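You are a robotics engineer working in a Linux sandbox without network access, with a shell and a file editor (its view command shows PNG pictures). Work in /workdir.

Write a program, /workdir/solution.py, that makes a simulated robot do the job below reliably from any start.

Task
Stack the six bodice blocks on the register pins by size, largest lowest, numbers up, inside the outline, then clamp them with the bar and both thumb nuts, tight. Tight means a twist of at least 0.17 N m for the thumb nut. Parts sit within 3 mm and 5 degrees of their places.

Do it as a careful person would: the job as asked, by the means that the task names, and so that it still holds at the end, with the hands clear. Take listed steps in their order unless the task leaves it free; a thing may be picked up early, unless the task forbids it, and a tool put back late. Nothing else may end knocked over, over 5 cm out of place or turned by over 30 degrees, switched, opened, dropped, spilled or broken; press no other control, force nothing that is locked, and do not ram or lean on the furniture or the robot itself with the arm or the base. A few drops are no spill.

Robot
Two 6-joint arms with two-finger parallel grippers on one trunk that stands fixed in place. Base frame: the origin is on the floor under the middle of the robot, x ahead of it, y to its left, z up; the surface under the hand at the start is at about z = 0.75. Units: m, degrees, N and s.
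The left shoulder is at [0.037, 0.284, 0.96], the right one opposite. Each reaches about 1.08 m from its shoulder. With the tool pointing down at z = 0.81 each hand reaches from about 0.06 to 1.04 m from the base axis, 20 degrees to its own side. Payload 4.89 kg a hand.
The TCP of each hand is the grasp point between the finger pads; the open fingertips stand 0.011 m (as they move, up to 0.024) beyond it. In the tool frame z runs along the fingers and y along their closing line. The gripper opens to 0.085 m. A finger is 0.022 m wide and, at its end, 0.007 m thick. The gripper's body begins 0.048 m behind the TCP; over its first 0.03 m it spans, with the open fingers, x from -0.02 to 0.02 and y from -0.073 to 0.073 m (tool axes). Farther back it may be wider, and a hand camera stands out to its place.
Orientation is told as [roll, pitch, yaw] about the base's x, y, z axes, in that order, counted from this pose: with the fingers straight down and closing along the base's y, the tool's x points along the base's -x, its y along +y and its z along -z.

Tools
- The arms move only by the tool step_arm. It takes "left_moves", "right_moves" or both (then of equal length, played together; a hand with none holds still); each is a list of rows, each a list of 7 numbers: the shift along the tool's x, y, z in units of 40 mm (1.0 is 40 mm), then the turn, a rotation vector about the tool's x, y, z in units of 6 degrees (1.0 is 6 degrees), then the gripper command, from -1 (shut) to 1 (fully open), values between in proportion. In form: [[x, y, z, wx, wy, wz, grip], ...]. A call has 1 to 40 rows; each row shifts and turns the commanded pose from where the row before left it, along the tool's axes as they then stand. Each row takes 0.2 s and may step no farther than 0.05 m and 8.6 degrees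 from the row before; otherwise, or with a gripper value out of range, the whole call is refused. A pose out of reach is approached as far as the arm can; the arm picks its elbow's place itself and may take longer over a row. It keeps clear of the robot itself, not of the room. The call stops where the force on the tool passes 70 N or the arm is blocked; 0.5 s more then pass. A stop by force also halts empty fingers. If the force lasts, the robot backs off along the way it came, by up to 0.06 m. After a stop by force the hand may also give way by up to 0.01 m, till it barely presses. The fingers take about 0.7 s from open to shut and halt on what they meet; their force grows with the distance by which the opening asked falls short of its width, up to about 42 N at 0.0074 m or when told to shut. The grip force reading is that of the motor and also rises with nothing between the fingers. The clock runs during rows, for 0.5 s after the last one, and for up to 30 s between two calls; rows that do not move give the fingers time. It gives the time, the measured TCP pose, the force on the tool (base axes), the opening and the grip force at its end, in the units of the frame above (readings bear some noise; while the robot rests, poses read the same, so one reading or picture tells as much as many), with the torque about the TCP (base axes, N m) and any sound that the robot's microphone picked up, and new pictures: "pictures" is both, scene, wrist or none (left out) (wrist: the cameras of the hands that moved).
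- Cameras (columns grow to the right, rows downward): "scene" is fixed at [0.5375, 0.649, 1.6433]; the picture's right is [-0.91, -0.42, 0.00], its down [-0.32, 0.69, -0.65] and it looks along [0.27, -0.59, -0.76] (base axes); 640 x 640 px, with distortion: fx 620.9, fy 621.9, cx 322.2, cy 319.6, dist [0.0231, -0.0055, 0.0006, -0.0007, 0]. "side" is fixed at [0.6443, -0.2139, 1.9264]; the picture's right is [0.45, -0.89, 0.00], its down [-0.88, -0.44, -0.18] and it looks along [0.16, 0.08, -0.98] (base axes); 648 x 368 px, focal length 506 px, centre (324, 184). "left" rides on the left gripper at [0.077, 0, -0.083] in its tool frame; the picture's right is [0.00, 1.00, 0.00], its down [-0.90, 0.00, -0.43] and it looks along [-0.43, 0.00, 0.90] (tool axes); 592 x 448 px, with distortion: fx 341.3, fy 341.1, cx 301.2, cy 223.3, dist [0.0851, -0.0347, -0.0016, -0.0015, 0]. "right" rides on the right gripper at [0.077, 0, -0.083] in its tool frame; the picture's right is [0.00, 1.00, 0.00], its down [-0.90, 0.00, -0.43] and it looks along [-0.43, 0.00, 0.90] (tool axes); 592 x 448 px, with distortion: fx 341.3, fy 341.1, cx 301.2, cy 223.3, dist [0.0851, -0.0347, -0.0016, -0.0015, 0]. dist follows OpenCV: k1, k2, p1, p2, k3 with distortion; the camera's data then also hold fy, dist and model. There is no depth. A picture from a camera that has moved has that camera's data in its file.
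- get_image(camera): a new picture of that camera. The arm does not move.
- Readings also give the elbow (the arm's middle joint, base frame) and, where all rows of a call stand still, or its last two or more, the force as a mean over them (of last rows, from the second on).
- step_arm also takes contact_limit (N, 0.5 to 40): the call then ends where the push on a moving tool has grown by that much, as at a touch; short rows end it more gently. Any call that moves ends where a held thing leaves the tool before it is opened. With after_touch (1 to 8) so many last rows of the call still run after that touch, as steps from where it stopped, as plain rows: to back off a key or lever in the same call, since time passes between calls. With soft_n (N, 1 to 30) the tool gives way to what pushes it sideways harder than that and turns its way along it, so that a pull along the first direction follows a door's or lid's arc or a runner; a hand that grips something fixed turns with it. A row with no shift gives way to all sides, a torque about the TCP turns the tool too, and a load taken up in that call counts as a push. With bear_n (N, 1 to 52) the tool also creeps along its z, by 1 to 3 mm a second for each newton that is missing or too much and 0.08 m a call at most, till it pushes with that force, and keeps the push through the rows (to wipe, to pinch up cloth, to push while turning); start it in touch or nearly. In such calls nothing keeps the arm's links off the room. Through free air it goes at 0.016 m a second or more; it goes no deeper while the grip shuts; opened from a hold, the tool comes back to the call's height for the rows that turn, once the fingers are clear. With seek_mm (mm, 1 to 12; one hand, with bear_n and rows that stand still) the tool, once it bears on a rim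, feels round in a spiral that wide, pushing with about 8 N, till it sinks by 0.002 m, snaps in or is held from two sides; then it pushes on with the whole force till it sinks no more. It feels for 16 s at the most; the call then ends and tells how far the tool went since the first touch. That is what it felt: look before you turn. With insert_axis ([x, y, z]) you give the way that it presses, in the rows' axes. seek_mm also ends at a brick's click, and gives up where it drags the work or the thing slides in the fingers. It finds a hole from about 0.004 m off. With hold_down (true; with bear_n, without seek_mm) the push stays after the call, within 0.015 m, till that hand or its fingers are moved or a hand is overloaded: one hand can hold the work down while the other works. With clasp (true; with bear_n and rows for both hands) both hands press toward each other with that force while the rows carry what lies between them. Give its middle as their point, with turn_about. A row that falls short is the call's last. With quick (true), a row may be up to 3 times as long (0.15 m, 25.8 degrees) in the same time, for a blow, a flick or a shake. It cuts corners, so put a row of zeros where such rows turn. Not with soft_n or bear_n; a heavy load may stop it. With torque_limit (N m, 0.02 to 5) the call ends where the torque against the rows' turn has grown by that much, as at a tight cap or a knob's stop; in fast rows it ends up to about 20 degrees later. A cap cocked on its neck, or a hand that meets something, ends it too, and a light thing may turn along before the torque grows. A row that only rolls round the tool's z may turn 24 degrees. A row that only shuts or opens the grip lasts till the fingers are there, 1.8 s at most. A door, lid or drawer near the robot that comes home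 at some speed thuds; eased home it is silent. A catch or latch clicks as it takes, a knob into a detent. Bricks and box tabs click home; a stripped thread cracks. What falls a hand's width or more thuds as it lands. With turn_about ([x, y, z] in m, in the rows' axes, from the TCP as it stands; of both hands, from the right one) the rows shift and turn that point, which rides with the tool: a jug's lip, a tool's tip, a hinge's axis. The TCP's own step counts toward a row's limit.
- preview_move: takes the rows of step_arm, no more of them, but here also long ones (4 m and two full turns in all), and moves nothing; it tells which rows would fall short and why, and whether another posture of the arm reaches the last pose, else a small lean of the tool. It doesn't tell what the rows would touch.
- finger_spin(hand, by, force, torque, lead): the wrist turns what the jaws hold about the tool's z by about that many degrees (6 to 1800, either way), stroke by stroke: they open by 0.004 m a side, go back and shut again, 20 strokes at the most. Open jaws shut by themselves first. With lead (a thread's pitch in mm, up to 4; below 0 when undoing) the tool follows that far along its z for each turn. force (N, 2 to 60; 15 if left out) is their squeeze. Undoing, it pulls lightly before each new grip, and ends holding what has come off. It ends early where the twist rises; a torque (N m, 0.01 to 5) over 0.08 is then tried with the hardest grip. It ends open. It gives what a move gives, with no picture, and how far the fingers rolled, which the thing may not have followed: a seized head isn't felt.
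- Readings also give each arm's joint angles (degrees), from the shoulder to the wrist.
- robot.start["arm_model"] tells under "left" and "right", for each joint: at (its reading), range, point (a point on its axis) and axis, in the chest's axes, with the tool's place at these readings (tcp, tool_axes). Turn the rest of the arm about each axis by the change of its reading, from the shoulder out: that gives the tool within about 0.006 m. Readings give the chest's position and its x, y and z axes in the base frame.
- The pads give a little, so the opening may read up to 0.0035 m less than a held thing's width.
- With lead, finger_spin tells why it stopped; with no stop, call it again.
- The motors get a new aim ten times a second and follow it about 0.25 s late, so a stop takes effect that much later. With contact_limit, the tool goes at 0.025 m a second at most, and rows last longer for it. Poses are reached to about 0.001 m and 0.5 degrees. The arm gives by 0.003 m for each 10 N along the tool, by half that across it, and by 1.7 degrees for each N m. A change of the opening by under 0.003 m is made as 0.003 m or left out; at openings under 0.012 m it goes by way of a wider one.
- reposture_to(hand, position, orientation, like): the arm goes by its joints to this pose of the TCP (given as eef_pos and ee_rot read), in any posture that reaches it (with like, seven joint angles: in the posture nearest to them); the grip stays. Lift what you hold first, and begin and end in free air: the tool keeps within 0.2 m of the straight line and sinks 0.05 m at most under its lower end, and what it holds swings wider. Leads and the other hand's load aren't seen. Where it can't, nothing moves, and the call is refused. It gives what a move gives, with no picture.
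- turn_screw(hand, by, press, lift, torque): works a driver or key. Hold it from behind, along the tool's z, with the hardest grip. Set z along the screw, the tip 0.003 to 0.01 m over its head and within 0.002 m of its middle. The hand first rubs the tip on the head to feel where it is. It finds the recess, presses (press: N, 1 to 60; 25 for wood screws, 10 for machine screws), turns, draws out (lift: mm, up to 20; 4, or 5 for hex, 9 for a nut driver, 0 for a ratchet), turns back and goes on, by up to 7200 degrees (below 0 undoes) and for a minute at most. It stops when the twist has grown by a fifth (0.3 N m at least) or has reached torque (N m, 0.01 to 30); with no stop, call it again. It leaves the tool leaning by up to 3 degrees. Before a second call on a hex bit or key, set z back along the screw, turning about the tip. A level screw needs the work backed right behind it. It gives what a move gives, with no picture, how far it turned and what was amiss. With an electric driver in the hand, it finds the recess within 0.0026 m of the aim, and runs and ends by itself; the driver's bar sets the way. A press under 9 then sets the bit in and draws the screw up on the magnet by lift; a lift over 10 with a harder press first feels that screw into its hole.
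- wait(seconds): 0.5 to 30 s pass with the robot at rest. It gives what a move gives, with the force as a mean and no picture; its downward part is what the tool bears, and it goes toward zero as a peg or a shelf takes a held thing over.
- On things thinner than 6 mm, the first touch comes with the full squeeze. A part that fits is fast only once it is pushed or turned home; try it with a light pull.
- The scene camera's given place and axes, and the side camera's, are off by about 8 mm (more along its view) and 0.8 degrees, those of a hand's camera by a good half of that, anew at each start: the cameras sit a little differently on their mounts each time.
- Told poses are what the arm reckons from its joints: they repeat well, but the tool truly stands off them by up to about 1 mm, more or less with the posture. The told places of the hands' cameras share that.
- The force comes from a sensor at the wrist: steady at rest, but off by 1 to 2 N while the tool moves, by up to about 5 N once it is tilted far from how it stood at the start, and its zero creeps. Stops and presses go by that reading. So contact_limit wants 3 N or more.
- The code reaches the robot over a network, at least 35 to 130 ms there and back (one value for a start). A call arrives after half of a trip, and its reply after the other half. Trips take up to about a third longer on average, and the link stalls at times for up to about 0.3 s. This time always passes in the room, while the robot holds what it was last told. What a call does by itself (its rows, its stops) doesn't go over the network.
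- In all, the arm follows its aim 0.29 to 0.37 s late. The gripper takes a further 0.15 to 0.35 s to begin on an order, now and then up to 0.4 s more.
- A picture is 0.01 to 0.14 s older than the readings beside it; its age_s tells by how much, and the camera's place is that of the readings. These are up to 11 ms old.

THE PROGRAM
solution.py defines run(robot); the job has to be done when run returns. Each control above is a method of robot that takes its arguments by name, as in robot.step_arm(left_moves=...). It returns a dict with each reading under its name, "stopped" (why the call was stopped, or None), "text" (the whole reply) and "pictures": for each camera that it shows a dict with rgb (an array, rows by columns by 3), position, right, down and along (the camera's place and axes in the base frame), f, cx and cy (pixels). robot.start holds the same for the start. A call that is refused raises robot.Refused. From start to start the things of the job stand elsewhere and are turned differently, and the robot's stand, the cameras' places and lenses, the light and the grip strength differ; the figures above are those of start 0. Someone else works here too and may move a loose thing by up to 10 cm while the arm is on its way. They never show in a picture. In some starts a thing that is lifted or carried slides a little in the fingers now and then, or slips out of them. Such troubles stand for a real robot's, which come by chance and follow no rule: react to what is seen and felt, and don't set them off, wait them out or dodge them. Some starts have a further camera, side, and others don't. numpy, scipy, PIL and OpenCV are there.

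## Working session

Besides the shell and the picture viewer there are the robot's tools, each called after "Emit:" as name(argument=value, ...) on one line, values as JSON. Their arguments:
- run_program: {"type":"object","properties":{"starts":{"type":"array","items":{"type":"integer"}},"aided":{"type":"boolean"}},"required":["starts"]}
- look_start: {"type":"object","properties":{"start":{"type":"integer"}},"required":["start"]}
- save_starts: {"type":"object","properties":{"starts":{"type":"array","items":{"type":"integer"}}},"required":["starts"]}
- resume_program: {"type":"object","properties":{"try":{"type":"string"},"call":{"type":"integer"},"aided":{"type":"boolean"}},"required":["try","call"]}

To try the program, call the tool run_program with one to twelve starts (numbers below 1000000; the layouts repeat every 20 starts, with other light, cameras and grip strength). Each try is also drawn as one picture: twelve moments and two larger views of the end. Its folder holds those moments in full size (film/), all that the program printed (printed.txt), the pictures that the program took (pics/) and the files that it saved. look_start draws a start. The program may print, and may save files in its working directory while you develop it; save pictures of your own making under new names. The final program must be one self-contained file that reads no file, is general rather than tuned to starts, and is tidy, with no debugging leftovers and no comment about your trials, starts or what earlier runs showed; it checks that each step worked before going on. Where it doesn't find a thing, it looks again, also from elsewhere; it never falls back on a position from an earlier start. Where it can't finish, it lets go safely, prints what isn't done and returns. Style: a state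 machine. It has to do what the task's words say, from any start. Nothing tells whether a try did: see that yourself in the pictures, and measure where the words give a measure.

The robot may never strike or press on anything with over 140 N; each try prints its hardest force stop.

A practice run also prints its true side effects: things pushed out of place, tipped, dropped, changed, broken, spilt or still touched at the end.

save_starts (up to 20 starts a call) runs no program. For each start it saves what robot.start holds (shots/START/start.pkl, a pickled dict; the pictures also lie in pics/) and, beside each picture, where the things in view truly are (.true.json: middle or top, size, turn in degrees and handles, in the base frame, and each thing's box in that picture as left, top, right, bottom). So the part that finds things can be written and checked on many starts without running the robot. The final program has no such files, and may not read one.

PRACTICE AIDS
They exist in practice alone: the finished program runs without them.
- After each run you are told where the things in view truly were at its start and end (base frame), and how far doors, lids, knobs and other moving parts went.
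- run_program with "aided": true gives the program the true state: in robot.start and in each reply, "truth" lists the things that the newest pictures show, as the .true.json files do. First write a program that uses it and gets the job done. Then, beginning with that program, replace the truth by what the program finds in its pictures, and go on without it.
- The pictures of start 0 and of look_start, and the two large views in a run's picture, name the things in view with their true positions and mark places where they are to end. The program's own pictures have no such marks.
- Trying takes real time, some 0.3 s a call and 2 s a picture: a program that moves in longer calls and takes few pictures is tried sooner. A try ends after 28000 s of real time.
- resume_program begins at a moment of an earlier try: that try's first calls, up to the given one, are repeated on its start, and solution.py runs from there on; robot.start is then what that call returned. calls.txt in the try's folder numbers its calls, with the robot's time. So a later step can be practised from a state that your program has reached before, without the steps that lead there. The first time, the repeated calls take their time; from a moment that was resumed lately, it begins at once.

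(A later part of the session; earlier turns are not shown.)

```bash
cd /workdir && cat dev/p1_geometry.py
```

```text
"""Stacks six graded bodice blocks on the register pins and clamps them with the bar and two nuts.

Everything is found with the hand cameras, which are first calibrated on whatever texture they see.
The work itself is the state machine in Job. Lengths are in metres, angles in degrees, and poses are
4 x 4 matrices in the base frame.
"""
import functools
import itertools
from collections import Counter, namedtuple
from enum import Enum, auto
from typing import NamedTuple

import cv2
import numpy as np
from scipy.optimize import least_squares
from scipy.spatial.transform import Rotation

MM = 0.001
UP = np.array([0.0, 0.0, 1.0])
TABLE_Z = 0.75
BOARD_Z = TABLE_Z + 9 * MM


# ---------------------------------------------------------------------------------------------
# Poses
# ---------------------------------------------------------------------------------------------

def pose(position=(0, 0, 0), rpy=(0, 0, 0)):
    T = np.eye(4)
    T[:3, :3] = Rotation.from_euler("xyz", rpy, degrees=True).as_matrix()
    T[:3, 3] = position
    return T


TOOL_DOWN = np.diag([-1.0, 1.0, -1.0, 1.0])


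def tool_pose(position, rpy):
    return pose(position, rpy) @ TOOL_DOWN


def inv(T):
    return np.linalg.inv(T)


def apply(T, points):
    return np.asarray(points) @ T[:3, :3].T + T[:3, 3]


def shifted(T, offset):
    moved = T.copy()
    moved[:3, 3] += offset
    return moved


def raised(T, height):
    """T lifted to this height, unless it is higher already."""
    return shifted(T, UP * max(0.0, height - T[2, 3]))


def backed(T, length):
    """The tool pose T drawn back along its fingers."""
    return shifted(T, -length * T[:3, 2])


def nudged(T, change):
    """T shifted by change[:3] and turned about its own origin by the rotation vector change[3:]."""
    moved = shifted(T, change[:3])
    moved[:3, :3] = Rotation.from_rotvec(change[3:]).as_matrix() @ T[:3, :3]
    return moved


def difference(A, B):
    """The change that nudges B into A."""
    return np.r_[A[:3, 3] - B[:3, 3], Rotation.from_matrix(A[:3, :3] @ B[:3, :3].T).as_rotvec()]


def distance(A, B):
    """How far two poses are apart: (metres, degrees)."""
    change = difference(A, B)
    return np.linalg.norm(change[:3]), np.degrees(np.linalg.norm(change[3:]))


def gap(A, B):
    """The horizontal distance between two poses."""
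    return np.linalg.norm(A[:2, 3] - B[:2, 3])


def yaw_of(T):
    return np.degrees(np.arctan2(T[1, 0], T[0, 0]))


def tilt_of(T):
    return np.degrees(np.arccos(np.clip(T[2, 2], -1, 1)))


def levelled(T):
    return pose(T[:3, 3], (0, 0, yaw_of(T)))


def unit(v):
    return v / np.maximum(np.linalg.norm(v, axis=-1, keepdims=True), 1e-12)


def wrap(angle):
    return (angle + 180) % 360 - 180


# ---------------------------------------------------------------------------------------------
# The hand
# ---------------------------------------------------------------------------------------------

FULL_OPENING = 85 * MM
HALF_PAD = 11 * MM
CAMERA_PLACE = np.array([77, 0, -83]) * MM
PLAY, LEAST_PLAY = 14 * MM, 7 * MM
AWKWARD = 60


class Grip(NamedTuple):
    """A way to hold a part."""
    cost: float             # how awkward it is
    tool: np.ndarray        # the tool's pose in the part's frame
    width: float
    play: float = PLAY      # how much wider the fingers open

    @property
    def opening(self):
        return min(self.width + self.play, FULL_OPENING)

    @property
    def room(self):
        """The room that the hand takes as it shuts or lets go."""
        return np.vstack([hand_points(self.opening), hand_points(self.width)])


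def fingertip(opening):
    """How far the fingertips stand beyond the TCP at this opening."""
    return np.interp(opening / MM, [0, 16, 24, 32, 45, 60.5, 70.3, 85.3],
                     [23.7, 24, 23.6, 23.2, 21.5, 18.8, 16, 10.8]) * MM


def finger_hulls(opening):
    """Point clouds in the tool frame whose convex hulls cover the two fingers."""
    half, tip = opening / 2, fingertip(opening)
    sections = [(tip, 0.012, half - 0.001, half + 0.009), (tip - 0.03, 0.014, half - 0.001, half + 0.016),
                (tip - 0.04, 0.02, half - 0.001, half + 0.03), (-0.05, 0.02, min(half, 0.012), 0.07)]
    rings = [[(x, y, z) for x in (-dx, dx) for y in (y0, y1)] for z, dx, y0, y1 in sections]
    return [np.array(a + b) * [1, side, 1] for a, b in zip(rings, rings[1:]) for side in (-1, 1)]


def fingertips(opening):
    """The two polygons of the fingers' ends, in the tool frame."""
    half, tip = opening / 2 / MM, fingertip(opening)
    return [np.c_[rectangle(-11, side * half, 11, side * (half + 7)), np.full(4, tip)] for side in (-1, 1)]


@functools.lru_cache(maxsize=None)
def hand_points(opening):
    """Points that fill the fingers, the gripper's body and the camera, in the tool frame."""
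    def fill(spacing, *box):
        axes = [np.linspace(a, b, 2 + int((b - a) / spacing)) for a, b in zip(box[::2], box[1::2])]
        return np.array(list(itertools.product(*axes))) * MM

    half, tip = opening / 2 / MM, fingertip(opening) / MM
    points = np.vstack([fill(3, -11, 11, half, half + 7, tip - 15, tip),
                        fill(6, -12, 12, half, half + 14, tip - 35, tip - 15),
                        fill(10, -20, 20, 0, half + 30, -48, tip - 42),
                        fill(10, -38, 38, 0, 73, -110, -55),
                        fill(10, 40, 112, 0, 28, -120, -68)])
    return np.vstack([points, points * [1, -1, 1]])


def lean_of(tools):
    """By what angle tool poses are off pointing straight down."""
    return np.degrees(np.arccos(np.clip(-tools[..., 2, 2], -1, 1)))


# ---------------------------------------------------------------------------------------------
# The parts. Each has its origin on its top face, midway between its holes or pins, with z up.
# edges(eye) gives the points, tangents and kinds of the edges to be seen from that eye point.
# ---------------------------------------------------------------------------------------------

RIM, CREASE, FOOT, LINE, HOLE, PIN, END = range(7)
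BRIGHTER_INSIDE = np.array([0, 1, -1, 0, -1, 0, 0])
PINS = np.array([[0, -27, 0], [0, 27, 0]]) * MM
PIN_HEIGHT = 54 * MM
PIN_RADIUS = 3 * MM


def trace(corners, z=0.0, spacing=2.5 * MM):
    """Points and tangents along a closed polygon."""
    points, tangents = [], []
    for a, b in zip(corners, np.roll(corners, -1, axis=0)):
        n = max(1, int(np.linalg.norm(b - a) / spacing))
        for share in (np.arange(n) + 1) / (n + 1):
            points.append([*(a + share * (b - a)), z])
            tangents.append([*unit(b - a), 0])
    return np.array(points), np.array(tangents)


def circle(centre, radius, n):
    angle = 2 * np.pi * np.arange(n) / n
    cos, sin = np.cos(angle), np.sin(angle)
    return centre + radius * np.c_[cos, sin, 0 * cos], np.c_[-sin, cos, 0 * cos]


def flanks(centre, radius, heights, eye):
    """The two outline edges of an upright cylinder."""
    to_eye = eye[:2] - centre[:2]
    bearing = np.arctan2(to_eye[1], to_eye[0])
    half = np.arccos(min(1.0, radius / max(np.linalg.norm(to_eye), 1e-9)))
    points = [centre + [radius * np.cos(a), radius * np.sin(a), z]
              for a in (bearing - half, bearing + half) for z in heights]
    return np.array(points), np.tile(UP, (len(points), 1))


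def gather(*groups):
    return (np.vstack([g[0] for g in groups]), np.vstack([g[1] for g in groups]),
            np.concatenate([np.full(len(g[0]), g[2]) for g in groups]))


def rectangle(x0, y0, x1, y1):
    return np.array([[x0, y0], [x1, y0], [x1, y1], [x0, y1]]) * MM


# The room taken by one of the battens that a flat part lies on at first.
Batten = namedtuple("Batten", "outline thickness", defaults=[8 * MM])


# Where the pads can span a flat part: the points on its edge that they meet, by how many millimetres they
# may slide along from there, and how awkward that is.
Span = namedtuple("Span", "left right slides cost")


class Slab:
    """A flat part with a polygon for its outline and, given their radius, two holes for the pins."""
    sides = [np.eye(4)]     # its poses with each of the faces up that can be told apart

    def __init__(self, name, outline, thickness, hole_radius=None):
        self.name, self.outline, self.thickness = name, outline, thickness
        self.rim = trace(outline)
        self.holes = [circle(pin, hole_radius, 16) + (HOLE,) for pin in PINS if hole_radius]
        self.middle = np.r_[(outline.min(0) + outline.max(0)) / 2, -thickness / 2]

    def edges(self, eye):
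        if eye[2] < -self.thickness / 2:
            points, tangents, kinds = self.edges(eye * [1, 1, -1] - self.thickness * UP)
            return points * [1, 1, -1] - self.thickness * UP, -tangents, kinds
        points, tangents = self.rim
        sight = eye - points
        wall = np.sum(np.cross(tangents, UP) * sight, axis=1) * self.thickness / np.sum(sight ** 2, axis=1)
        rim, crease, foot = wall < 0.001, wall > 0.008, wall >= 0.001
        return gather((points[rim], tangents[rim], RIM), (points[crease], tangents[crease], CREASE),
                      (points[foot] - UP * self.thickness, tangents[foot], FOOT), *self.holes)

    def pattern(self, side):
        points, tangents, _ = gather(trace(self.outline, spacing=5 * MM) + (RIM,),
                                     *[(p[::4], t[::4], k) for p, t, k in self.holes])
        return apply(side, points), tangents @ side[:3, :3].T

    def grips(self):
        """Grips across the spans. The pads reach 3 mm past the underside, or fall short of that."""
        for span, turn, pitch, roll in itertools.product(self.spans, (90, -90), range(-24, 25, 4), range(-21, 22, 7)):
            across = np.subtract(span.right, span.left)
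            frame = pose([*(span.left + across / 2), 0], (0, 0, np.degrees(np.arctan2(across[1], across[0]))))
            width, slope = np.linalg.norm(across), abs(np.sin(np.radians(pitch)))
            for slide, short in itertools.product(span.slides, (0, 2, 4, 5, 6)):
                depth = self.thickness + (3 - short) * MM - HALF_PAD * slope
                surest = depth - min(abs(slide), 6) * MM * slope
                if surest > 2.5 * MM:
                    point = [0, slide * MM, -depth - width / 2 * abs(np.sin(np.radians(roll)))]
                    tool = backed(tool_pose(point, (roll, pitch, turn)), fingertip(width))
                    tool = tool @ pose(apply(inv(tool), self.middle * UP) * [0, 1, 0]) if roll else tool
                    cost = abs(pitch) + 1.5 * abs(roll) + abs(slide) + short + 3 * max(0, 7 - surest / MM) ** 2
                    yield Grip(span.cost + cost, frame @ tool, width)


class Block(Slab):
    SHAPE = np.array([[0, 0], [0.45, 0], [0.897, 0.019], [0.997, 0.558], [0.878, 0.583], [0.787, 0.638],
                      [0.748, 0.718], [0.767, 0.82], [0.848, 0.927], [0.398, 0.997], [0.373, 0.929],
                      [0.299, 0.877], [0.165, 0.841], [0, 0.831]])
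    usual_z = BOARD_Z + 14 * MM
    battens = [Batten(rectangle(-9, -27, 20, -15)), Batten(rectangle(-9, 25, 20, 37))]

    def __init__(self, size, hue):
        self.hue = hue
        grade = (size - 8) / 2
        outline = self.SHAPE * [45 + 3 * grade, 98 + 4 * grade] - [16 + 0.74 * grade, 40.75 + 1.42 * grade]
        super().__init__(f"block {size}", outline * MM, 6 * MM, 3.45 * MM)
        self.sides = [np.eye(4), pose((2 * self.middle[0], 0, -self.thickness), (0, 180, 0))]
        bust, chest, shoulder = self.outline[0] + np.ptp(self.outline, axis=0) * [
            [(0, 0.56), (1, 0.56)], [(0, 0.75), (0.79, 0.75)], [(0.38, 1), (0.865, 0.925)]]
        self.spans = [Span(*bust, (0, 6, -6, -14, -22, -30, -38), 0), Span(*chest, (0,), 30),
                      Span(*shoulder, (-1, 2), AWKWARD)]

    def grips(self):
        """Each grip from the numbered side has its mirror image from the other one."""
        mirror = pose(-self.thickness * UP) @ np.diag([1, 1, -1, 1])
        for grip in super().grips():
            yield grip
            yield grip._replace(tool=mirror @ grip.tool @ np.diag([1, -1, 1, 1]))


class Bar(Slab):
    hue = None
    usual_z = BOARD_Z + 16 * MM
    battens = [Batten(rectangle(-5, -26, 5, -12)), Batten(rectangle(-5, 12, 5, 26))]
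    spans = [Span((-8 * MM, 0), (8 * MM, 0), (0, 6, -6), 0)]

    def __init__(self):
        super().__init__("clamp bar", rectangle(-7.8, -36.8, 7.8, 36.8), 8 * MM, 3.75 * MM)
        self.flank = trace(rectangle(-4, -36.8, 4, 36.8), spacing=1.9 * MM)
        self.sides = [np.eye(4), pose((-4 * MM, 0, -7.8 * MM), (0, -90, 0))]

    def edges(self, eye):
        """Standing on a flank, the bar shows only the other one: its faces mirror what is around."""
        if abs(eye[0]) < 1.2 * abs(eye[2]):
            return super().edges(eye)
        points, tangents = self.flank
        frame = pose(rpy=(0, 0, 180 * (eye[0] < 0))) @ inv(self.sides[1])
        return apply(frame, points), tangents @ frame[:3, :3].T, np.where(abs(tangents[:, 0]) > 0.5, END, RIM)

    def pattern(self, side):
        return super().pattern(side) if side is self.sides[0] else self.flank

    def grips(self):
        """Also grips by the ends, with which a bar on its side can be turned."""
        yield from super().grips()
        length = 74 * MM
        for turn, pitch, beyond in itertools.product((0, 180), range(-135, 136, 15), (6, 3, 0, -3)):
            tool = backed(tool_pose(self.middle, (0, pitch, turn)), fingertip(length) - beyond * MM)
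            yield Grip(40 + abs(pitch) / 3 - 3 * beyond, tool, length)


class Plate:
    """The register plate with its drawn outline and its two pins."""
    name = "register plate"
    sides = [np.eye(4)]
    thickness = 16 * MM
    usual_z = TABLE_Z + thickness
    outline = rectangle(-54.8, -71.8, 74.8, 77.8)
    middle = np.r_[outline.mean(0), -thickness / 2]
    DRAWING = np.array([[-21.7, -50.5], [6.7, -50.5], [34.9, -48.1], [41.2, 18.0], [33.4, 21.1], [27.9, 27.8],
                        [25.4, 37.4], [26.6, 49.4], [31.7, 63.3], [3.5, 71.7], [1.7, 63.2], [-2.7, 57.1],
                        [-10.9, 52.8], [-21.7, 51.5]]) * MM

    def __init__(self, loaded=False, top_pins=(0, 1)):
        self.loaded, self.top_pins = loaded, top_pins
        self.rim = trace(self.outline, -1.2 * MM, 5 * MM)
        self.drawing = trace(self.DRAWING)

    def edges(self, eye):
        def facing(points, tangents):
            return np.sum(np.cross(tangents, UP) * (eye - points), axis=1) / eye[2]

        far = facing(*self.rim) < 0
        bare = facing(*self.drawing) > (-0.1 if self.loaded else -np.inf)
        pins = [flanks(PINS[i], PIN_RADIUS, np.arange(45, 53) * MM, eye) + (PIN,) for i in self.top_pins]
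        return gather((self.rim[0][far], self.rim[1][far], RIM),
                      (self.drawing[0][bare], self.drawing[1][bare], LINE), *pins)

    def pattern(self, _side):
        return gather(trace(self.outline, spacing=12 * MM) + (RIM,), trace(self.DRAWING, spacing=7 * MM) + (LINE,))[:2]


class Nut:
    """A thumb nut: a knurled head on a narrower collar."""
    thickness, head, radius, collar, bore = np.array([14, 9.5, 11.45, 7, 3]) * MM
    width, pitch, entry = np.array([24, 1, 4]) * MM
    usual_z = BOARD_Z + 5 * MM
    middle = np.array([0, 0, -head / 2])
    outline = circle(0, radius, 12)[0][:, :2]

    def __init__(self, name, pin):
        self.name, self.pin = name, pin

    def grips(self):
        """Grips on the head from all sides. One that shows the camera only its face hides how it leans."""
        head = np.linspace(0, -self.head, 10)[:, None] * UP
        turns = [pose(rpy=(0, 0, turn)) for turn in range(0, 360, 15)]
        for pitch, aside, beyond in itertools.product(np.arange(-180, 180, 7.5), (0, -4, 4, -8, 8), (6, 4.5, 3, 1.5)):
            tool = tool_pose(self.middle, (0, pitch, 0)) @ pose((aside * MM, 0, beyond * MM - fingertip(self.width)))
            x, _, z = apply(inv(tool), head).T
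            missed = np.sum((abs(x) > HALF_PAD - 1.5 * MM) | (z > fingertip(self.width) - 0.5 * MM))
            slant = np.degrees(np.arccos(abs(unit(apply(tool, CAMERA_PLACE))[2])))
            cost = min(abs(pitch), 50) ** 2 / 60 + 2 * missed + abs(aside) + beyond / 2 + 2 * max(0, 28 - slant)
            if missed <= 5:
                yield from (Grip(cost, turn @ tool, self.width) for turn in turns)

    def inside(self, points, margin=0.3 * MM):
        r, z = np.linalg.norm(points[..., :2], axis=-1), points[..., 2]
        return (z < -margin) & (((z > margin - self.head) & (r < self.radius - margin))
                                | ((z > margin - self.thickness) & (r < self.collar - margin)))

    def edges(self, eye):
        axis = np.zeros(3)
        bore, around = circle(axis, self.bore, 14)
        points, tangents, kinds = gather(
            circle(axis, self.radius, 36) + (RIM,),
            circle(-UP * self.head, self.radius, 36) + (RIM,),
            circle(-UP * self.thickness, self.collar, 20) + (RIM,),
            (bore, around, HOLE),
            (bore - UP * self.thickness, -around, HOLE),
            flanks(axis, self.radius, np.array([-2, -4, -6, -8]) * MM, eye) + (RIM,),
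            flanks(axis, self.collar, np.array([-11.3, -12.7]) * MM, eye) + (RIM,))
        steps = np.array([1, 2, 3, 5, 7, 10, 14, 18, 22])[:, None, None] * MM
        seen = ~self.inside(points + steps * unit(eye - points)).any(axis=0)
        if np.hypot(*eye[:2]) < 0.25 * abs(eye[2]):
            seen &= tangents[:, 2] == 0
        return points[seen], tangents[seen], kinds[seen]


BLOCKS = [Block(size, hue) for size, hue in ((18, 147), (16, 280), (14, 31), (12, 58), (10, 93), (8, None))]
BAR, PLATE = Bar(), Plate()
BOARD = Slab("parts board", rectangle(-140, -105, 140, 105), BOARD_Z - TABLE_Z)
LAYERS = BLOCKS + [BAR]
NUTS = [Nut("first thumb nut", 0), Nut("second thumb nut", 1)]
NUT = NUTS[0]


def seat_height(part):
    """How high the top of a layer lies above the plate when it is in its place."""
    return sum(layer.thickness for layer in LAYERS[:LAYERS.index(part) + 1])


def centre(part, T):
    return apply(T, part.middle)


def corners(part, T):
    """The top and the bottom ring of a part's outline."""
    return [apply(T, np.c_[part.outline, np.full(len(part.outline), z)]) for z in (0, -part.thickness)]


def faces(part, T):
    """The polygons of a part's top and walls, which together cover it from any side."""
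    top, bottom = corners(part, T)
    return [top, *np.stack([top, np.roll(top, 1, axis=0), np.roll(bottom, 1, axis=0), bottom], axis=1)]
```

```bash
cd /workdir && cat dev/p2_vision.py
```

```text
# ---------------------------------------------------------------------------------------------
# Seeing
# ---------------------------------------------------------------------------------------------

class View:
    """One picture of a hand camera, with the pose of the tool when it was taken."""

    def __init__(self, picture, tool, opening, mount):
        self.rgb = np.ascontiguousarray(picture["rgb"])
        smooth = cv2.GaussianBlur(self.rgb.astype(np.float32), (0, 0), 0.7)
        red, green, blue = cv2.split(smooth)
        self.brass = np.clip(((green - blue) / (red + 15) - 0.28) / 0.16, 0, 1)
        self.lab = np.dstack([cv2.cvtColor(smooth / 255, cv2.COLOR_RGB2Lab), 15 * self.brass])
        self.focal = np.array([picture["f"], picture.get("fy", picture["f"])])
        self.centre = np.array([picture["cx"], picture["cy"]])
        self.dist = np.array(picture.get("dist", np.zeros(5)), float)
        self.tool, self.opening, self.carried = tool, opening, ()
        self.set_mount(mount)

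    def set_mount(self, mount):
        self.camera = self.tool @ mount
        self.eye = self.camera[:3, 3]
        self.clear = np.ones(self.rgb.shape[:2], np.uint8)
        for hull in finger_hulls(self.opening):
            pixels = self.project(apply(self.tool, hull)).astype(np.int32)
            cv2.fillConvexPoly(self.clear, cv2.convexHull(pixels), 0)

    def cover(self, carried):
        """Tells which (part, pose) pairs the hand carried in front of the camera."""
        self.carried = carried

    def project(self, points):
        local = (points - self.eye) @ self.camera[:3, :3]
        depth = np.maximum(local[..., 2], 1e-3)
        x, y = local[..., 0] / depth, local[..., 1] / depth
        k1, k2, p1, p2, k3 = self.dist
        r2 = np.minimum(x * x + y * y, 1.6)
        gain = 1 + r2 * (k1 + r2 * (k2 + r2 * k3))
        x, y = np.clip(x, -9, 9), np.clip(y, -9, 9)
        return np.stack([x * gain + 2 * p1 * x * y + p2 * (r2 + 2 * x * x),
                         y * gain + 2 * p2 * x * y + p1 * (r2 + 2 * y * y)], axis=-1) * self.focal + self.centre

    def rays(self, pixels):
        """Directions of pixels in the camera's own frame."""
        flat = (np.asarray(pixels, float).reshape(-1, 1, 2) - self.centre) / self.focal
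        flat = cv2.undistortPoints(flat, np.eye(3), self.dist).reshape(-1, 2)
        return np.c_[flat, np.ones(len(flat))]

    def on_plane(self, pixels, z):
        rays = self.rays(pixels) @ self.camera[:3, :3].T
        return self.eye + rays * ((z - self.eye[2]) / np.minimum(rays[:, 2], -0.05))[:, None]

    def sample(self, image, pixels, mode=cv2.INTER_LINEAR):
        """The image's values at a two-dimensional array of pixels; 0 outside it."""
        return cv2.remap(image, pixels.astype(np.float32), None, mode)

    def uncovered(self, things=(), margin=5):
        """The mask of pixels hidden neither by the fingers nor by these (part, pose) pairs."""
        mask = self.clear.copy()
        for part, T in [*things, *self.carried]:
            for face in faces(part, T):
                cv2.fillPoly(mask, [np.rint(self.project(face)).astype(np.int32)], 0)
        return cv2.erode(mask, np.ones((margin, margin)), borderValue=0)

    def shows(self, points, things=()):
        return self.sample(self.uncovered(things), self.project(points)[None], cv2.INTER_NEAREST)[0] > 0


def told_mount(picture, tool):
    camera = np.eye(4)
    axes = np.array([picture["right"], picture["down"], picture["along"]], float).T
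    camera[:3, :3] = Rotation.from_matrix(axes).as_matrix()
    camera[:3, 3] = picture["position"]
    return inv(tool) @ camera


def calibrate(views, mount):
    """The camera's true place on the tool: the one at which rays to like features meet. None if unsure."""
    sift = cv2.SIFT_create(nfeatures=900, contrastThreshold=0.015)
    features = []
    for view in views:
        keys, codes = sift.detectAndCompute(cv2.cvtColor(view.rgb, cv2.COLOR_RGB2GRAY), view.uncovered(margin=41))
        if len(keys) > 1:
            # SIFT counts its pixels a quarter off.
            features.append((view, view.rays(np.array([k.pt for k in keys]) - 0.25), codes))
    tools, rays = [], []
    for (view_a, rays_a, codes_a), (view_b, rays_b, codes_b) in itertools.combinations(features, 2):
        if np.linalg.norm(view_a.eye - view_b.eye) > 0.04:
            matches = [m for m, rival in cv2.BFMatcher().knnMatch(codes_a, codes_b, k=2)
                       if m.distance < 0.7 * rival.distance]
            for m in sorted(matches, key=lambda m: m.distance)[:120]:
                tools.append([view_a.tool, view_b.tool])
                rays.append([rays_a[m.queryIdx], rays_b[m.trainIdx]])
    if len(rays) < 150:
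        return None
    tools, rays = np.array(tools), np.array(rays)

    def meetings(change):
        """By what angle each pair of rays misses, and how high it meets."""
        cameras = tools @ nudged(mount, change)
        a, b = np.einsum("nkij,nkj->kni", cameras[..., :3, :3], rays)
        base, normal = cameras[:, 1, :3, 3] - cameras[:, 0, :3, 3], np.cross(a, b)
        depths = [np.sum(np.cross(base, ray) * normal, axis=1) / np.sum(normal ** 2, axis=1) for ray in (b, a)]
        return np.sum(base * unit(normal), axis=1) / np.hypot(*depths), cameras[:, 0, 2, 3] + depths[0] * a[:, 2]

    change = np.zeros(6)
    miss, height = meetings(change)
    good = (abs(miss) < 0.1) & (abs(height - TABLE_Z - 0.02) < 0.07)
    for scale in (0.01, 0.003, 0.001):
        change = least_squares(lambda c: meetings(c)[0][good], change, loss="cauchy", f_scale=scale, x_scale=MM).x
    agreed = np.sum(good & (abs(meetings(change)[0]) < 0.002))
    if agreed < max(120, 0.4 * good.sum()) or np.linalg.norm(change[:3]) > 0.03:
        return None
    return nudged(mount, change)


def find_edges(view, mask, part, T, reach):
    """Looks across each of the part's visible edges, up to reach pixels, for an edge in the picture.

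    Gives the model points, the edges' normals in the picture, the pixels found, their contrast, the
    kinds of the edges, and the share of the part that is in sight."""
    local, tangents, kinds = part.edges(apply(inv(T), view.eye))
    pixels = view.project(apply(T, local))
    along = unit(view.project(apply(T, local + 0.2 * MM * tangents)) - pixels)
    seen = view.sample(mask, pixels[None], cv2.INTER_NEAREST)[0] > 0
    if not seen.any():
        return None
    local, pixels, along, kinds = local[seen], pixels[seen], along[seen], kinds[seen]
    normals = along[:, ::-1] * [1, -1]
    offsets = np.arange(-reach - 2.5, reach + 2.6, 0.5)
    line = pixels[:, None] + offsets[:, None] * normals[:, None]
    profile = sum(view.sample(view.lab, line + side * along[:, None]) for side in (-1, 0, 1)) / 3
    step = profile[:, 6:-2] - profile[:, 2:-6]
    # Walls are darker than the top only while the part lies level.
    brighter = BRIGHTER_INSIDE[kinds] * ((kinds == HOLE) | (abs(T[2, 2]) > 0.975))
    step = np.linalg.norm(step, axis=2) * np.where(step[..., 0] * brighter[:, None] < -2, 0.1, 1)
    ridge = profile[:, 4:-4, 0] - (profile[:, 8:, 0] + profile[:, :-8, 0]) / 2
    response = np.where((kinds == LINE)[:, None], ridge, step)
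    before, here, after = response[:, :-2], response[:, 1:-1], response[:, 2:]
    offsets = offsets[5:-5]
    peaks = np.where((here >= before) & (here > after), np.maximum(here, 0), 0)
    best = np.argmax(np.sqrt(peaks) * np.exp(-0.5 * (offsets / reach) ** 2), axis=1)
    rows = np.arange(len(best))
    a, b, c = before[rows, best], here[rows, best], after[rows, best]
    offset = offsets[best] + 0.25 * np.clip((c - a) / np.maximum(2 * b - a - c, 1e-6), -1, 1)
    return local, normals, pixels + offset[:, None] * normals, peaks[rows, best], kinds, seen.mean()


class Fit:
    """A part's pose, and how far the pictures bear it out: all its edges (support), those round its upper face,
    those of its holes, pins or ends, and its edges in the picture that agrees least (worst). All run from 0 to 1."""

    def __init__(self, part, T, support=0.0, face=0.0, holes=0.0, worst=0.0, shares=(0.0,)):
        """shares tells how much of the part each picture shows."""
        self.part, self.pose = part, T
        self.support, self.holes, self.worst, self.in_sight = support, holes, worst, max(shares)
        self.score = 0.7 * support + 0.3 * holes
        self.likeness = (0.6 * face + 0.25 * holes + 0.15 * worst) * min(1.0, 0.4 + 0.7 * np.mean(shares))
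        self.sure = support > 0.55 and worst > 0.4


def fit(part, T, views, slack=(5, 5, 3), reach=8, hidden=(), polish=True):
    """Fits the part's pose to the edges in the views, starting from T.

    slack tells how uncertain T is: (sideways in mm, in height in mm, in tilt in degrees)."""
    start = T
    sigma = np.r_[np.array([slack[0], slack[0], slack[1]]) * MM, np.radians([slack[2], slack[2], 10])]
    masks = [view.uncovered(hidden) for view in views]

    def measure(reach):
        found = [(view, find_edges(view, mask, part, T, reach)) for view, mask in zip(views, masks)]
        return [(view, edges) for view, edges in found if edges]

    def misses(T):
        return np.concatenate([np.sum((view.project(apply(T, e[0])) - e[2]) * e[1], axis=1) for view, e in found])

    for reach in [r for r in (16, 12, 8, 5, 3) if r <= reach] + [2, 2] * polish:
        found = measure(reach)
        if not found:
            return Fit(part, start)
        trust = np.clip(np.concatenate([e[3] for _, e in found]) / 8, 0, 1)
        slope = np.array([misses(nudged(T, 1e-5 * axis)) - misses(T) for axis in np.eye(6)]).T / 1e-5
        for width in (0.6 * reach, 0.35 * reach, 0.2 * reach):
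            miss = misses(T)
            weight = trust / (1 + (miss / width) ** 2) ** 2 / max(1.0, width) ** 2
            normal = slope.T @ (slope * weight[:, None]) + np.diag(sigma ** -2)
            T = nudged(T, -np.linalg.solve(normal, slope.T @ (weight * miss) + difference(T, start) / sigma ** 2))
    found = measure(2)
    if not found:
        return Fit(part, start)
    contrast, kinds = (np.concatenate([e[i] for _, e in found]) for i in (3, 4))
    borne = np.clip(contrast / 2 - 1, 0, 1) * np.exp(-0.5 * (misses(T) / 0.8) ** 2)
    face, holes = (borne[some].sum() / max(8, some.sum()) for some in (kinds <= CREASE, kinds >= HOLE))
    by_view = np.split(borne, np.cumsum([len(e[0]) for _, e in found]))
    worst = min((share.mean() for share in by_view if len(share) >= 15), default=0.0)
    shares = [e[5] for _, e in found] + [0.0] * (len(views) - len(found))
    return Fit(part, T, borne.mean(), face, holes, worst, shares)


def best_fit(part, starts, views, slack=(5, 5, 5), reach=8, hidden=()):
    """The fit from the first of these poses, unless one from another is plainly better."""
    def merit(found):
        return found.score - 0.003 * tilt_of(inv(starts[0]) @ found.pose) ** 0.9

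    first = fit(part, starts[0], views, slack, reach, hidden)
    if first.score > 0.78 or len(starts) == 1:
        return first
    best = max((fit(part, T, views, slack, reach, hidden) for T in starts[1:]), key=merit)
    return best if merit(best) > merit(first) + 0.03 else first


def tipped(part, T, roll, pitch):
    return T @ pose(part.middle, (roll, pitch, 0)) @ pose(-part.middle)


def climb(found, views):
    """Improves the fit of a part that may lean any way, by trying it tipped and shifted every way."""
    part = found.part
    tips = list(itertools.product((-12, 0, 12), (-90, -45, -20, 20, 45, 90) if part is BAR else (-35, -18, -7, 7, 18, 35)))
    for _ in range(3):
        starts = [tipped(part, found.pose, *tip) for tip in tips]
        starts += [shifted(found.pose, shift) for shift in 5 * MM * np.vstack([np.eye(3), -np.eye(3), np.zeros(3)])]
        best = max((fit(part, T, views, (8, 8, 10)) for T in starts), key=lambda f: f.likeness)
        if best.likeness < found.likeness + 0.015:
            return max(found, best, key=lambda f: f.likeness)
        found = best
    return found


def guesses(part, side, view, count, hidden=(), near=None):
    """Level poses with this side up at which the part's outline best matches the picture's edge directions."""
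    z, (height, width) = part.usual_z, view.clear.shape
    ground = view.on_plane([(0, 0), (width, 0), (0, height), (width, height)], z)[:, :2]
    middle, half = (view.eye[:2], 0.36) if near is None else (near[:2], 0.2)
    low, high = np.maximum(ground.min(0), middle - half), np.minimum(ground.max(0), middle + half)
    if np.any(high - low < 0.05):
        return []
    grid = np.stack(np.meshgrid(*map(np.arange, low, high, (MM, MM))), axis=-1)
    pixels = view.project(np.insert(grid, 2, z - 2 * MM, axis=-1))
    lab, clear = view.sample(view.lab, pixels), view.sample(view.uncovered(hidden, 9), pixels, cv2.INTER_NEAREST)
    tensor = np.sum((cv2.Sobel(lab, -1, 1, 0) + 1j * cv2.Sobel(lab, -1, 0, 1)) ** 2, axis=2) / 64
    tensor *= cv2.erode(clear, np.ones((3, 3))) / (abs(tensor) + 12)
    bins, pad = 12, 56
    field = [cv2.GaussianBlur(np.real(tensor * np.exp(-2j * np.pi * k / bins)).astype(np.float32), (0, 0), 1.6)
             for k in range(bins)]
    field = [np.pad(f[::2, ::2], pad) for f in field]
    rows, columns = clear[::2, ::2].shape
    points, tangents = part.pattern(side)
    best, best_yaw = np.zeros((2, rows, columns), np.float32)
    for yaw in range(0, 180 if part is BAR else 360, 5):
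        cells = np.rint(apply(pose(rpy=(0, 0, yaw)), points)[:, :2] / (2 * MM)).astype(int) + pad
        normal = np.degrees(np.arctan2(tangents[:, 1], tangents[:, 0])) + yaw + 90
        score = np.zeros_like(best)
        for (x, y), k in zip(cells, np.rint(normal / 180 * bins).astype(int) % bins):
            score += field[k][y:y + rows, x:x + columns]
        best_yaw[score > best] = yaw
        np.maximum(best, score, out=best)
    found = []
    for _ in range(count):
        y, x = np.unravel_index(np.argmax(best), best.shape)
        if best[y, x] < 0.12 * len(points):
            break
        found.append(pose([*grid[2 * y, 2 * x], z], (0, 0, best_yaw[y, x])) @ side)
        cv2.circle(best, (int(x), int(y)), 6, 0, -1)
    return found


def face_colour(part, T, view, hidden=()):
    """The lightness, chroma and hue of the face that a flat part at T turns to the camera. None if it is hidden."""
    points, _, kinds = part.edges(apply(inv(T), view.eye))
    points = points[kinds <= CREASE]
    points = apply(T, 0.7 * points + 0.3 * points.mean(axis=0))
    points = points[view.shows(points, hidden)]
    if len(points) < 10:
        return None
    light, a, b, _ = np.median(view.sample(view.lab, view.project(points)[None])[0], axis=0)
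    return light, np.hypot(a, b), np.degrees(np.arctan2(b, a))


def colour_fits(part, T, view, hidden=()):
    """False where the face plainly has another colour than this part. Glare may bleach any of them to white."""
    colour = part in LAYERS and face_colour(part, T, view, hidden)
    if not colour:
        return True
    light, chroma, hue = colour
    if chroma < 22:
        return light > 40 if part.hue is None else chroma > 10 or light > 48
    return part.hue is not None and abs(wrap(hue - part.hue)) < 20


def search(parts, views, hidden=(), near=None):
    """Finds flat parts that lie about level. Where several fit one place, the best fit takes it."""
    def sightings(part, side, view):
        for T in guesses(part, side, view, 3, hidden, near):
            found = fit(part, T, [view], (5, 1 if part is PLATE else 6, 0.5), 5, hidden, polish=False)
            if found.in_sight > 0.5 and found.score > 0.5 and (found.holes > 0.3 or part is PLATE):
                if colour_fits(part, found.pose, view, hidden):
                    yield found

    chosen = {}
    for face in (0, 1):
        missing = [part for part in parts if part not in chosen and face < len(part.sides)]
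        fits = [found for part in missing for view in views for found in sightings(part, part.sides[face], view)]
        for found in sorted(fits, key=lambda f: -f.score - 0.3 * f.in_sight):
            place = centre(found.part, found.pose)
            if found.part not in chosen and all(np.linalg.norm(place - centre(*p)) > 0.02 for p in chosen.items()):
                chosen[found.part] = found.pose
    return chosen


def brass_spots(view, hidden=()):
    """Patches of brass that have the size of a nut: (place if it lies on the table, convex outline)."""
    clear = view.uncovered(hidden)
    mask = cv2.morphologyEx((view.brass > 0.6) * clear, cv2.MORPH_OPEN, np.ones((3, 3)))
    mask = cv2.morphologyEx(mask, cv2.MORPH_CLOSE, np.ones((5, 5)))
    spots = []
    for contour in cv2.findContours(mask, cv2.RETR_EXTERNAL, cv2.CHAIN_APPROX_NONE)[0]:
        hull = cv2.convexHull(contour)
        moments = cv2.moments(hull)
        if moments["m00"] < 80:
            continue
        pixel = np.array([moments["m10"], moments["m01"]]) / moments["m00"]
        place = view.on_plane(pixel, NUT.usual_z)[0]
        across = unit(view.rays(hull[:, 0])) * np.linalg.norm(place - view.eye)
        length = np.linalg.norm(across[:, None] - across, axis=2).max()
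        filled = cv2.contourArea(contour) / (np.pi * cv2.minEnclosingCircle(hull)[1] ** 2)
        if 18 * MM < length < 32 * MM and filled > 0.3:
            spots.append((place, hull))
    return spots


def nut_overlap(T, view, hidden=()):
    """How well the outline of a nut at T covers the brass around it in the picture, from 0 to 1."""
    drawn, around = np.zeros((2, *view.clear.shape), np.uint8)
    for radius, depth in ((NUT.radius, NUT.head), (NUT.collar, NUT.thickness)):
        ring = circle(0, radius, 24)[0]
        pixels = view.project(apply(T, np.vstack([ring, ring - depth * UP])))
        cv2.fillConvexPoly(drawn, cv2.convexHull(np.rint(pixels).astype(np.int32)), 1)
    clear = cv2.dilate(drawn, np.ones((17, 17)), dst=around) & view.uncovered(hidden) > 0
    drawn, brass = drawn[clear] > 0, view.brass[clear] > 0.5
    return np.sum(drawn & brass) / max(np.sum(drawn | brass), 1)


def fit_nut(place, views, hidden=()):
    """The pose of the nut near this place, however it lies, from two or more views. None if there is none."""
    sightings = []
    for view in views:
        spots = [spot for spot, _ in brass_spots(view, hidden) if np.linalg.norm((spot - place)[:2]) < 0.02]
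        if spots:
            sightings.append((view.eye, unit(min(spots, key=lambda s: np.linalg.norm(s - place)) - view.eye)))
    if not sightings:
        return None
    across = [np.eye(3) - np.outer(ray, ray) for _, ray in sightings]
    middle = np.linalg.solve(sum(across) + 0.01 * np.outer(UP, UP),
                             sum(a @ eye for a, (eye, _) in zip(across, sightings)) + 0.01 * NUT.usual_z * UP)
    leans = [(0, 0), (180, 0)] + list(itertools.product((25, 50, 75, 100, 130), range(0, 360, 30)))
    fits = [fit(NUT, pose(middle, (0, tilt, bearing)) @ pose(-NUT.middle), views, (4, 4, 20), 5, hidden, False)
            for tilt, bearing in leans]
    fits = [fit(NUT, f.pose, views, (4, 4, 20), 3, hidden) for f in sorted(fits, key=lambda f: -f.score)[:8]]

    def merit(found):
        lies_flat = abs(found.pose[2, 2]) > 0.98
        return found.score + np.mean([nut_overlap(found.pose, view, hidden) for view in views]) + 0.06 * lies_flat

    return max(fits, key=merit)
```

```bash
cd /workdir && cat dev/p3_arm.py
```

```text
# ---------------------------------------------------------------------------------------------
# Moving
# ---------------------------------------------------------------------------------------------

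Joints = namedtuple("Joints", "heading elbow bend roll wrist_height")


class Setback(Exception):
    """A step did not go as it should have."""


class Arm:
    """One arm with its gripper and camera. aim is the commanded pose of the tool, tool the measured one."""
    SAFE_Z = TABLE_Z + 135 * MM
    MAX_LEAN = 56
    UPPER_ARM, FOREARM, SIDE_STEP, WRIST, HAND = 0.425, 0.3922, 0.1337, 0.0997, 0.2421

    def __init__(self, robot, side):
        self.robot, self.side = robot, side
        self.sign = 1 if side == "left" else -1
        self.root = np.add(robot.start["chest position"], robot.start["arm_model"][side]["point"][0])
        self.note(robot.start)
        self.aim, self.jaw = self.tool, FULL_OPENING
        self.mount = told_mount(robot.start["pictures"][side], self.tool)

    def note(self, reply):
        self.reply = reply
        self.tool = tool_pose(reply[f"{self.side}_eef_pos"], reply[f"{self.side}_ee_rot"])
        self.opening = reply[f"{self.side}_width"]

    def joints(self, T):
        """The arm at a tool pose: its heading, the bend of its elbow, and the bend, roll and height of its wrist."""
        wrist = T[:3, 3] - self.HAND * T[:3, 2] - self.root
        offset = np.arcsin(min(1.0, self.SIDE_STEP / np.hypot(*wrist[:2])))
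        heading = np.arctan2(wrist[1], wrist[0]) + self.sign * offset
        ahead = np.array([np.cos(heading), np.sin(heading), 0])
        across = np.cross(UP, ahead)
        link = unit(np.cross(T[:3, 2], across))
        span = wrist - self.WRIST * link
        cosine = ((span @ ahead) ** 2 + span[2] ** 2 - self.UPPER_ARM ** 2 - self.FOREARM ** 2) \
            / (2 * self.UPPER_ARM * self.FOREARM)
        elbow, bend = np.arccos(np.clip([cosine, abs(T[:3, 2] @ across)], -1, 1))
        roll = np.arctan2(-T[:3, 1] @ link, -T[:3, 0] @ link)
        return Joints(*np.degrees([heading, elbow, bend, roll]), self.root[2] + span[2])

    def strain(self, *poses):
        """How awkward the worst of these tool poses is: 0 when easy, infinite when out of reach."""
        _, elbows, bends, rolls, heights = np.array([self.joints(T) for T in poses]).T
        if elbows.min() < 14 or bends.min() < 22 or abs(rolls).max() > 167 or heights.min() < TABLE_Z + 0.1:
            return np.inf
        return 0.4 * max(0, 35 - min(elbows.min(), bends.min())) + abs(rolls).max() / 30

    def can_work_at(self, T):
        return lean_of(T) < self.MAX_LEAN and self.strain(T, backed(T, 0.035)) < np.inf

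    def within_reach(self, T):
        """T drawn in toward the shoulder until the arm reaches it."""
        for _ in range(60):
            if self.joints(T).elbow >= 14:
                break
            T = shifted(T, 5 * MM * unit((self.root - T[:3, 3]) * [1, 1, 0]))
        return T

    def heading_to(self, place):
        return self.joints(tool_pose(place, (0, 0, 0))).heading

    def vantage(self, target, roll=0, pitch=0, turn=0, away=0.24):
        """A tool pose from which the camera looks at the target, pitched forward as far as reach demands."""
        for lean in range(0, 31, 5):
            T = pose(target, (0, 0, self.heading_to(target))) @ pose(rpy=(0, -lean, 0)) \
                @ tool_pose((0, 0, 0), (roll, pitch, turn))
            T = raised(T @ pose(-self.mount[:3, 3] - away * self.mount[:3, 2]), self.SAFE_Z)
            if self.joints(T).elbow >= 20:
                break
        return self.within_reach(T)

    def coordinates(self, T):
        """A tool pose as position, lean (a level rotation vector) and yaw, the way the wrist is wound."""
        up = -T[:3, 2]
        lean = unit(np.cross(UP, up)) * np.arccos(np.clip(up[2], -1, 1))
        yaw = yaw_of(nudged(T, np.r_[0, 0, 0, -lean]) @ TOOL_DOWN)
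        heading, _, _, roll, _ = self.joints(T)
        return np.r_[T[:3, 3], np.degrees(lean[:2]), heading + roll + wrap(yaw - heading - roll)]

    def rows(self, goal, step):
        first, last = self.coordinates(self.aim), self.coordinates(goal)
        count = max(1, np.linalg.norm((last - first)[:3]) / step, np.linalg.norm((last - first)[3:]) / 7.5)
        path = [nudged(tool_pose(c[:3], (0, 0, c[5])), np.r_[0, 0, 0, np.radians(c[3:5]), 0])
                for c in np.linspace(first, last, int(np.ceil(count)) + 1)]
        return [difference(inv(A) @ B, np.eye(4)) for A, B in zip(path, path[1:])]

    def send(self, changes, **options):
        """Plays small changes of pose as rows. Tells why they were stopped, or None."""
        grip = float(np.clip(2 * self.jaw / FULL_OPENING - 1, -1, 1))
        rows = [[*(c[:3] / 0.04).tolist(), *(np.degrees(c[3:]) / 6).tolist(), grip] for c in changes]
        while rows:
            batch, rows = rows[:40], rows[40:]
            self.note(self.robot.step_arm(**{f"{self.side}_moves": batch}, **options))
            if self.reply["stopped"]:
                self.sync()
                break
        return self.reply["stopped"]

    def move(self, goal, step=0.04, rest=0, **options):
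        """Goes straight to the goal. Tells why it was stopped on the way, or None."""
        stopped = self.send(self.rows(goal, step) + [np.zeros(6)] * rest, **options)
        if not stopped:
            self.aim = goal
        return stopped

    def go(self, goal, step=0.04, rest=0, **options):
        """Goes straight to the goal through free air."""
        leeway = 8 * MM + 0.015 * distance(self.aim, goal)[0]
        stopped = self.move(goal, step, rest, **options)
        metres, degrees = distance(self.tool, goal)
        if stopped or metres > leeway or degrees > 5:
            self.sync()
            raise Setback(f"the {self.side} arm did not get there: {stopped or 'it fell short'}")

    def sync(self):
        """Counts further moves from where the tool stands, which takes out the error that it has there."""
        self.aim = self.tool

    def rise(self):
        if self.aim[2, 3] < self.SAFE_Z - 2 * MM:
            self.go(shifted(self.aim, UP * min(0.02, self.SAFE_Z - self.aim[2, 3])), step=0.01)
        if self.aim[2, 3] < self.SAFE_Z - 2 * MM:
            self.go(self.within_reach(raised(self.aim, self.SAFE_Z)), step=0.02)

    def travel(self, goal, **options):
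        """Goes to the goal over the top of everything."""
        self.rise()
        if distance(self.tool, self.aim)[0] > 3 * MM:
            self.sync()
        if goal[2, 3] < self.SAFE_Z - 2 * MM:
            self.go(self.within_reach(raised(goal, self.SAFE_Z)))
            options.update(step=0.01, contact_limit=10)
        self.go(goal, **options)

    def view(self):
        return View(self.reply["pictures"][self.side], self.tool, self.opening, self.mount)

    def look(self, goal):
        self.travel(goal, rest=2, pictures="wrist")
        return self.view()

    def set_jaw(self, opening):
        if opening != self.jaw:
            self.jaw = opening
            self.send([np.zeros(6)] * 2)

    def holds(self, width):
        return abs(self.opening - width) < 6 * MM

    def withdraw(self, opening, length):
        """Lets go and draws the fingers back."""
        self.set_jaw(opening)
        self.go(backed(self.aim, length), step=5 * MM)

    def seek(self, force):
        """Feels round with what the fingers hold until it sinks onto the pins. Tells whether it did."""
        down = -UP @ self.tool[:3, :3]
        stopped = self.send([np.zeros(6)] * 3, bear_n=force, seek_mm=3.5, insert_axis=down.tolist())
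        self.sync()
        return "it sank" in (stopped or "")

    def pull_up(self, length):
        """Lifts what the fingers hold, with little force. Tells whether it came."""
        return not self.move(shifted(self.aim, length * UP), step=3 * MM, contact_limit=12)

    def spin(self, degrees, torque, lead):
        """Screws what is between the fingers down, by this angle at most. Tells whether it took the torque."""
        self.note(self.robot.finger_spin(hand=self.side, by=degrees, torque=torque, lead=lead / MM))
        self.sync()
        self.jaw = self.opening
        return "torque asked for" in (self.reply["stopped"] or "")

    def stand_by(self, place):
        """Goes to this arm's own side of a place."""
        spot = place + [-0.05, 0.22 * self.sign, 0]
        self.travel(self.within_reach(tool_pose(spot, (0, 0, self.heading_to(spot)))))

    def park(self):
        spot = tool_pose(self.root + [0.42, 0.08 * self.sign, 0.1], (0, 0, 0))
        if gap(self.aim, spot) > 0.01:
            self.travel(raised(self.within_reach(raised(self.aim, self.SAFE_Z + 0.06)), self.SAFE_Z))
            self.travel(spot)
```

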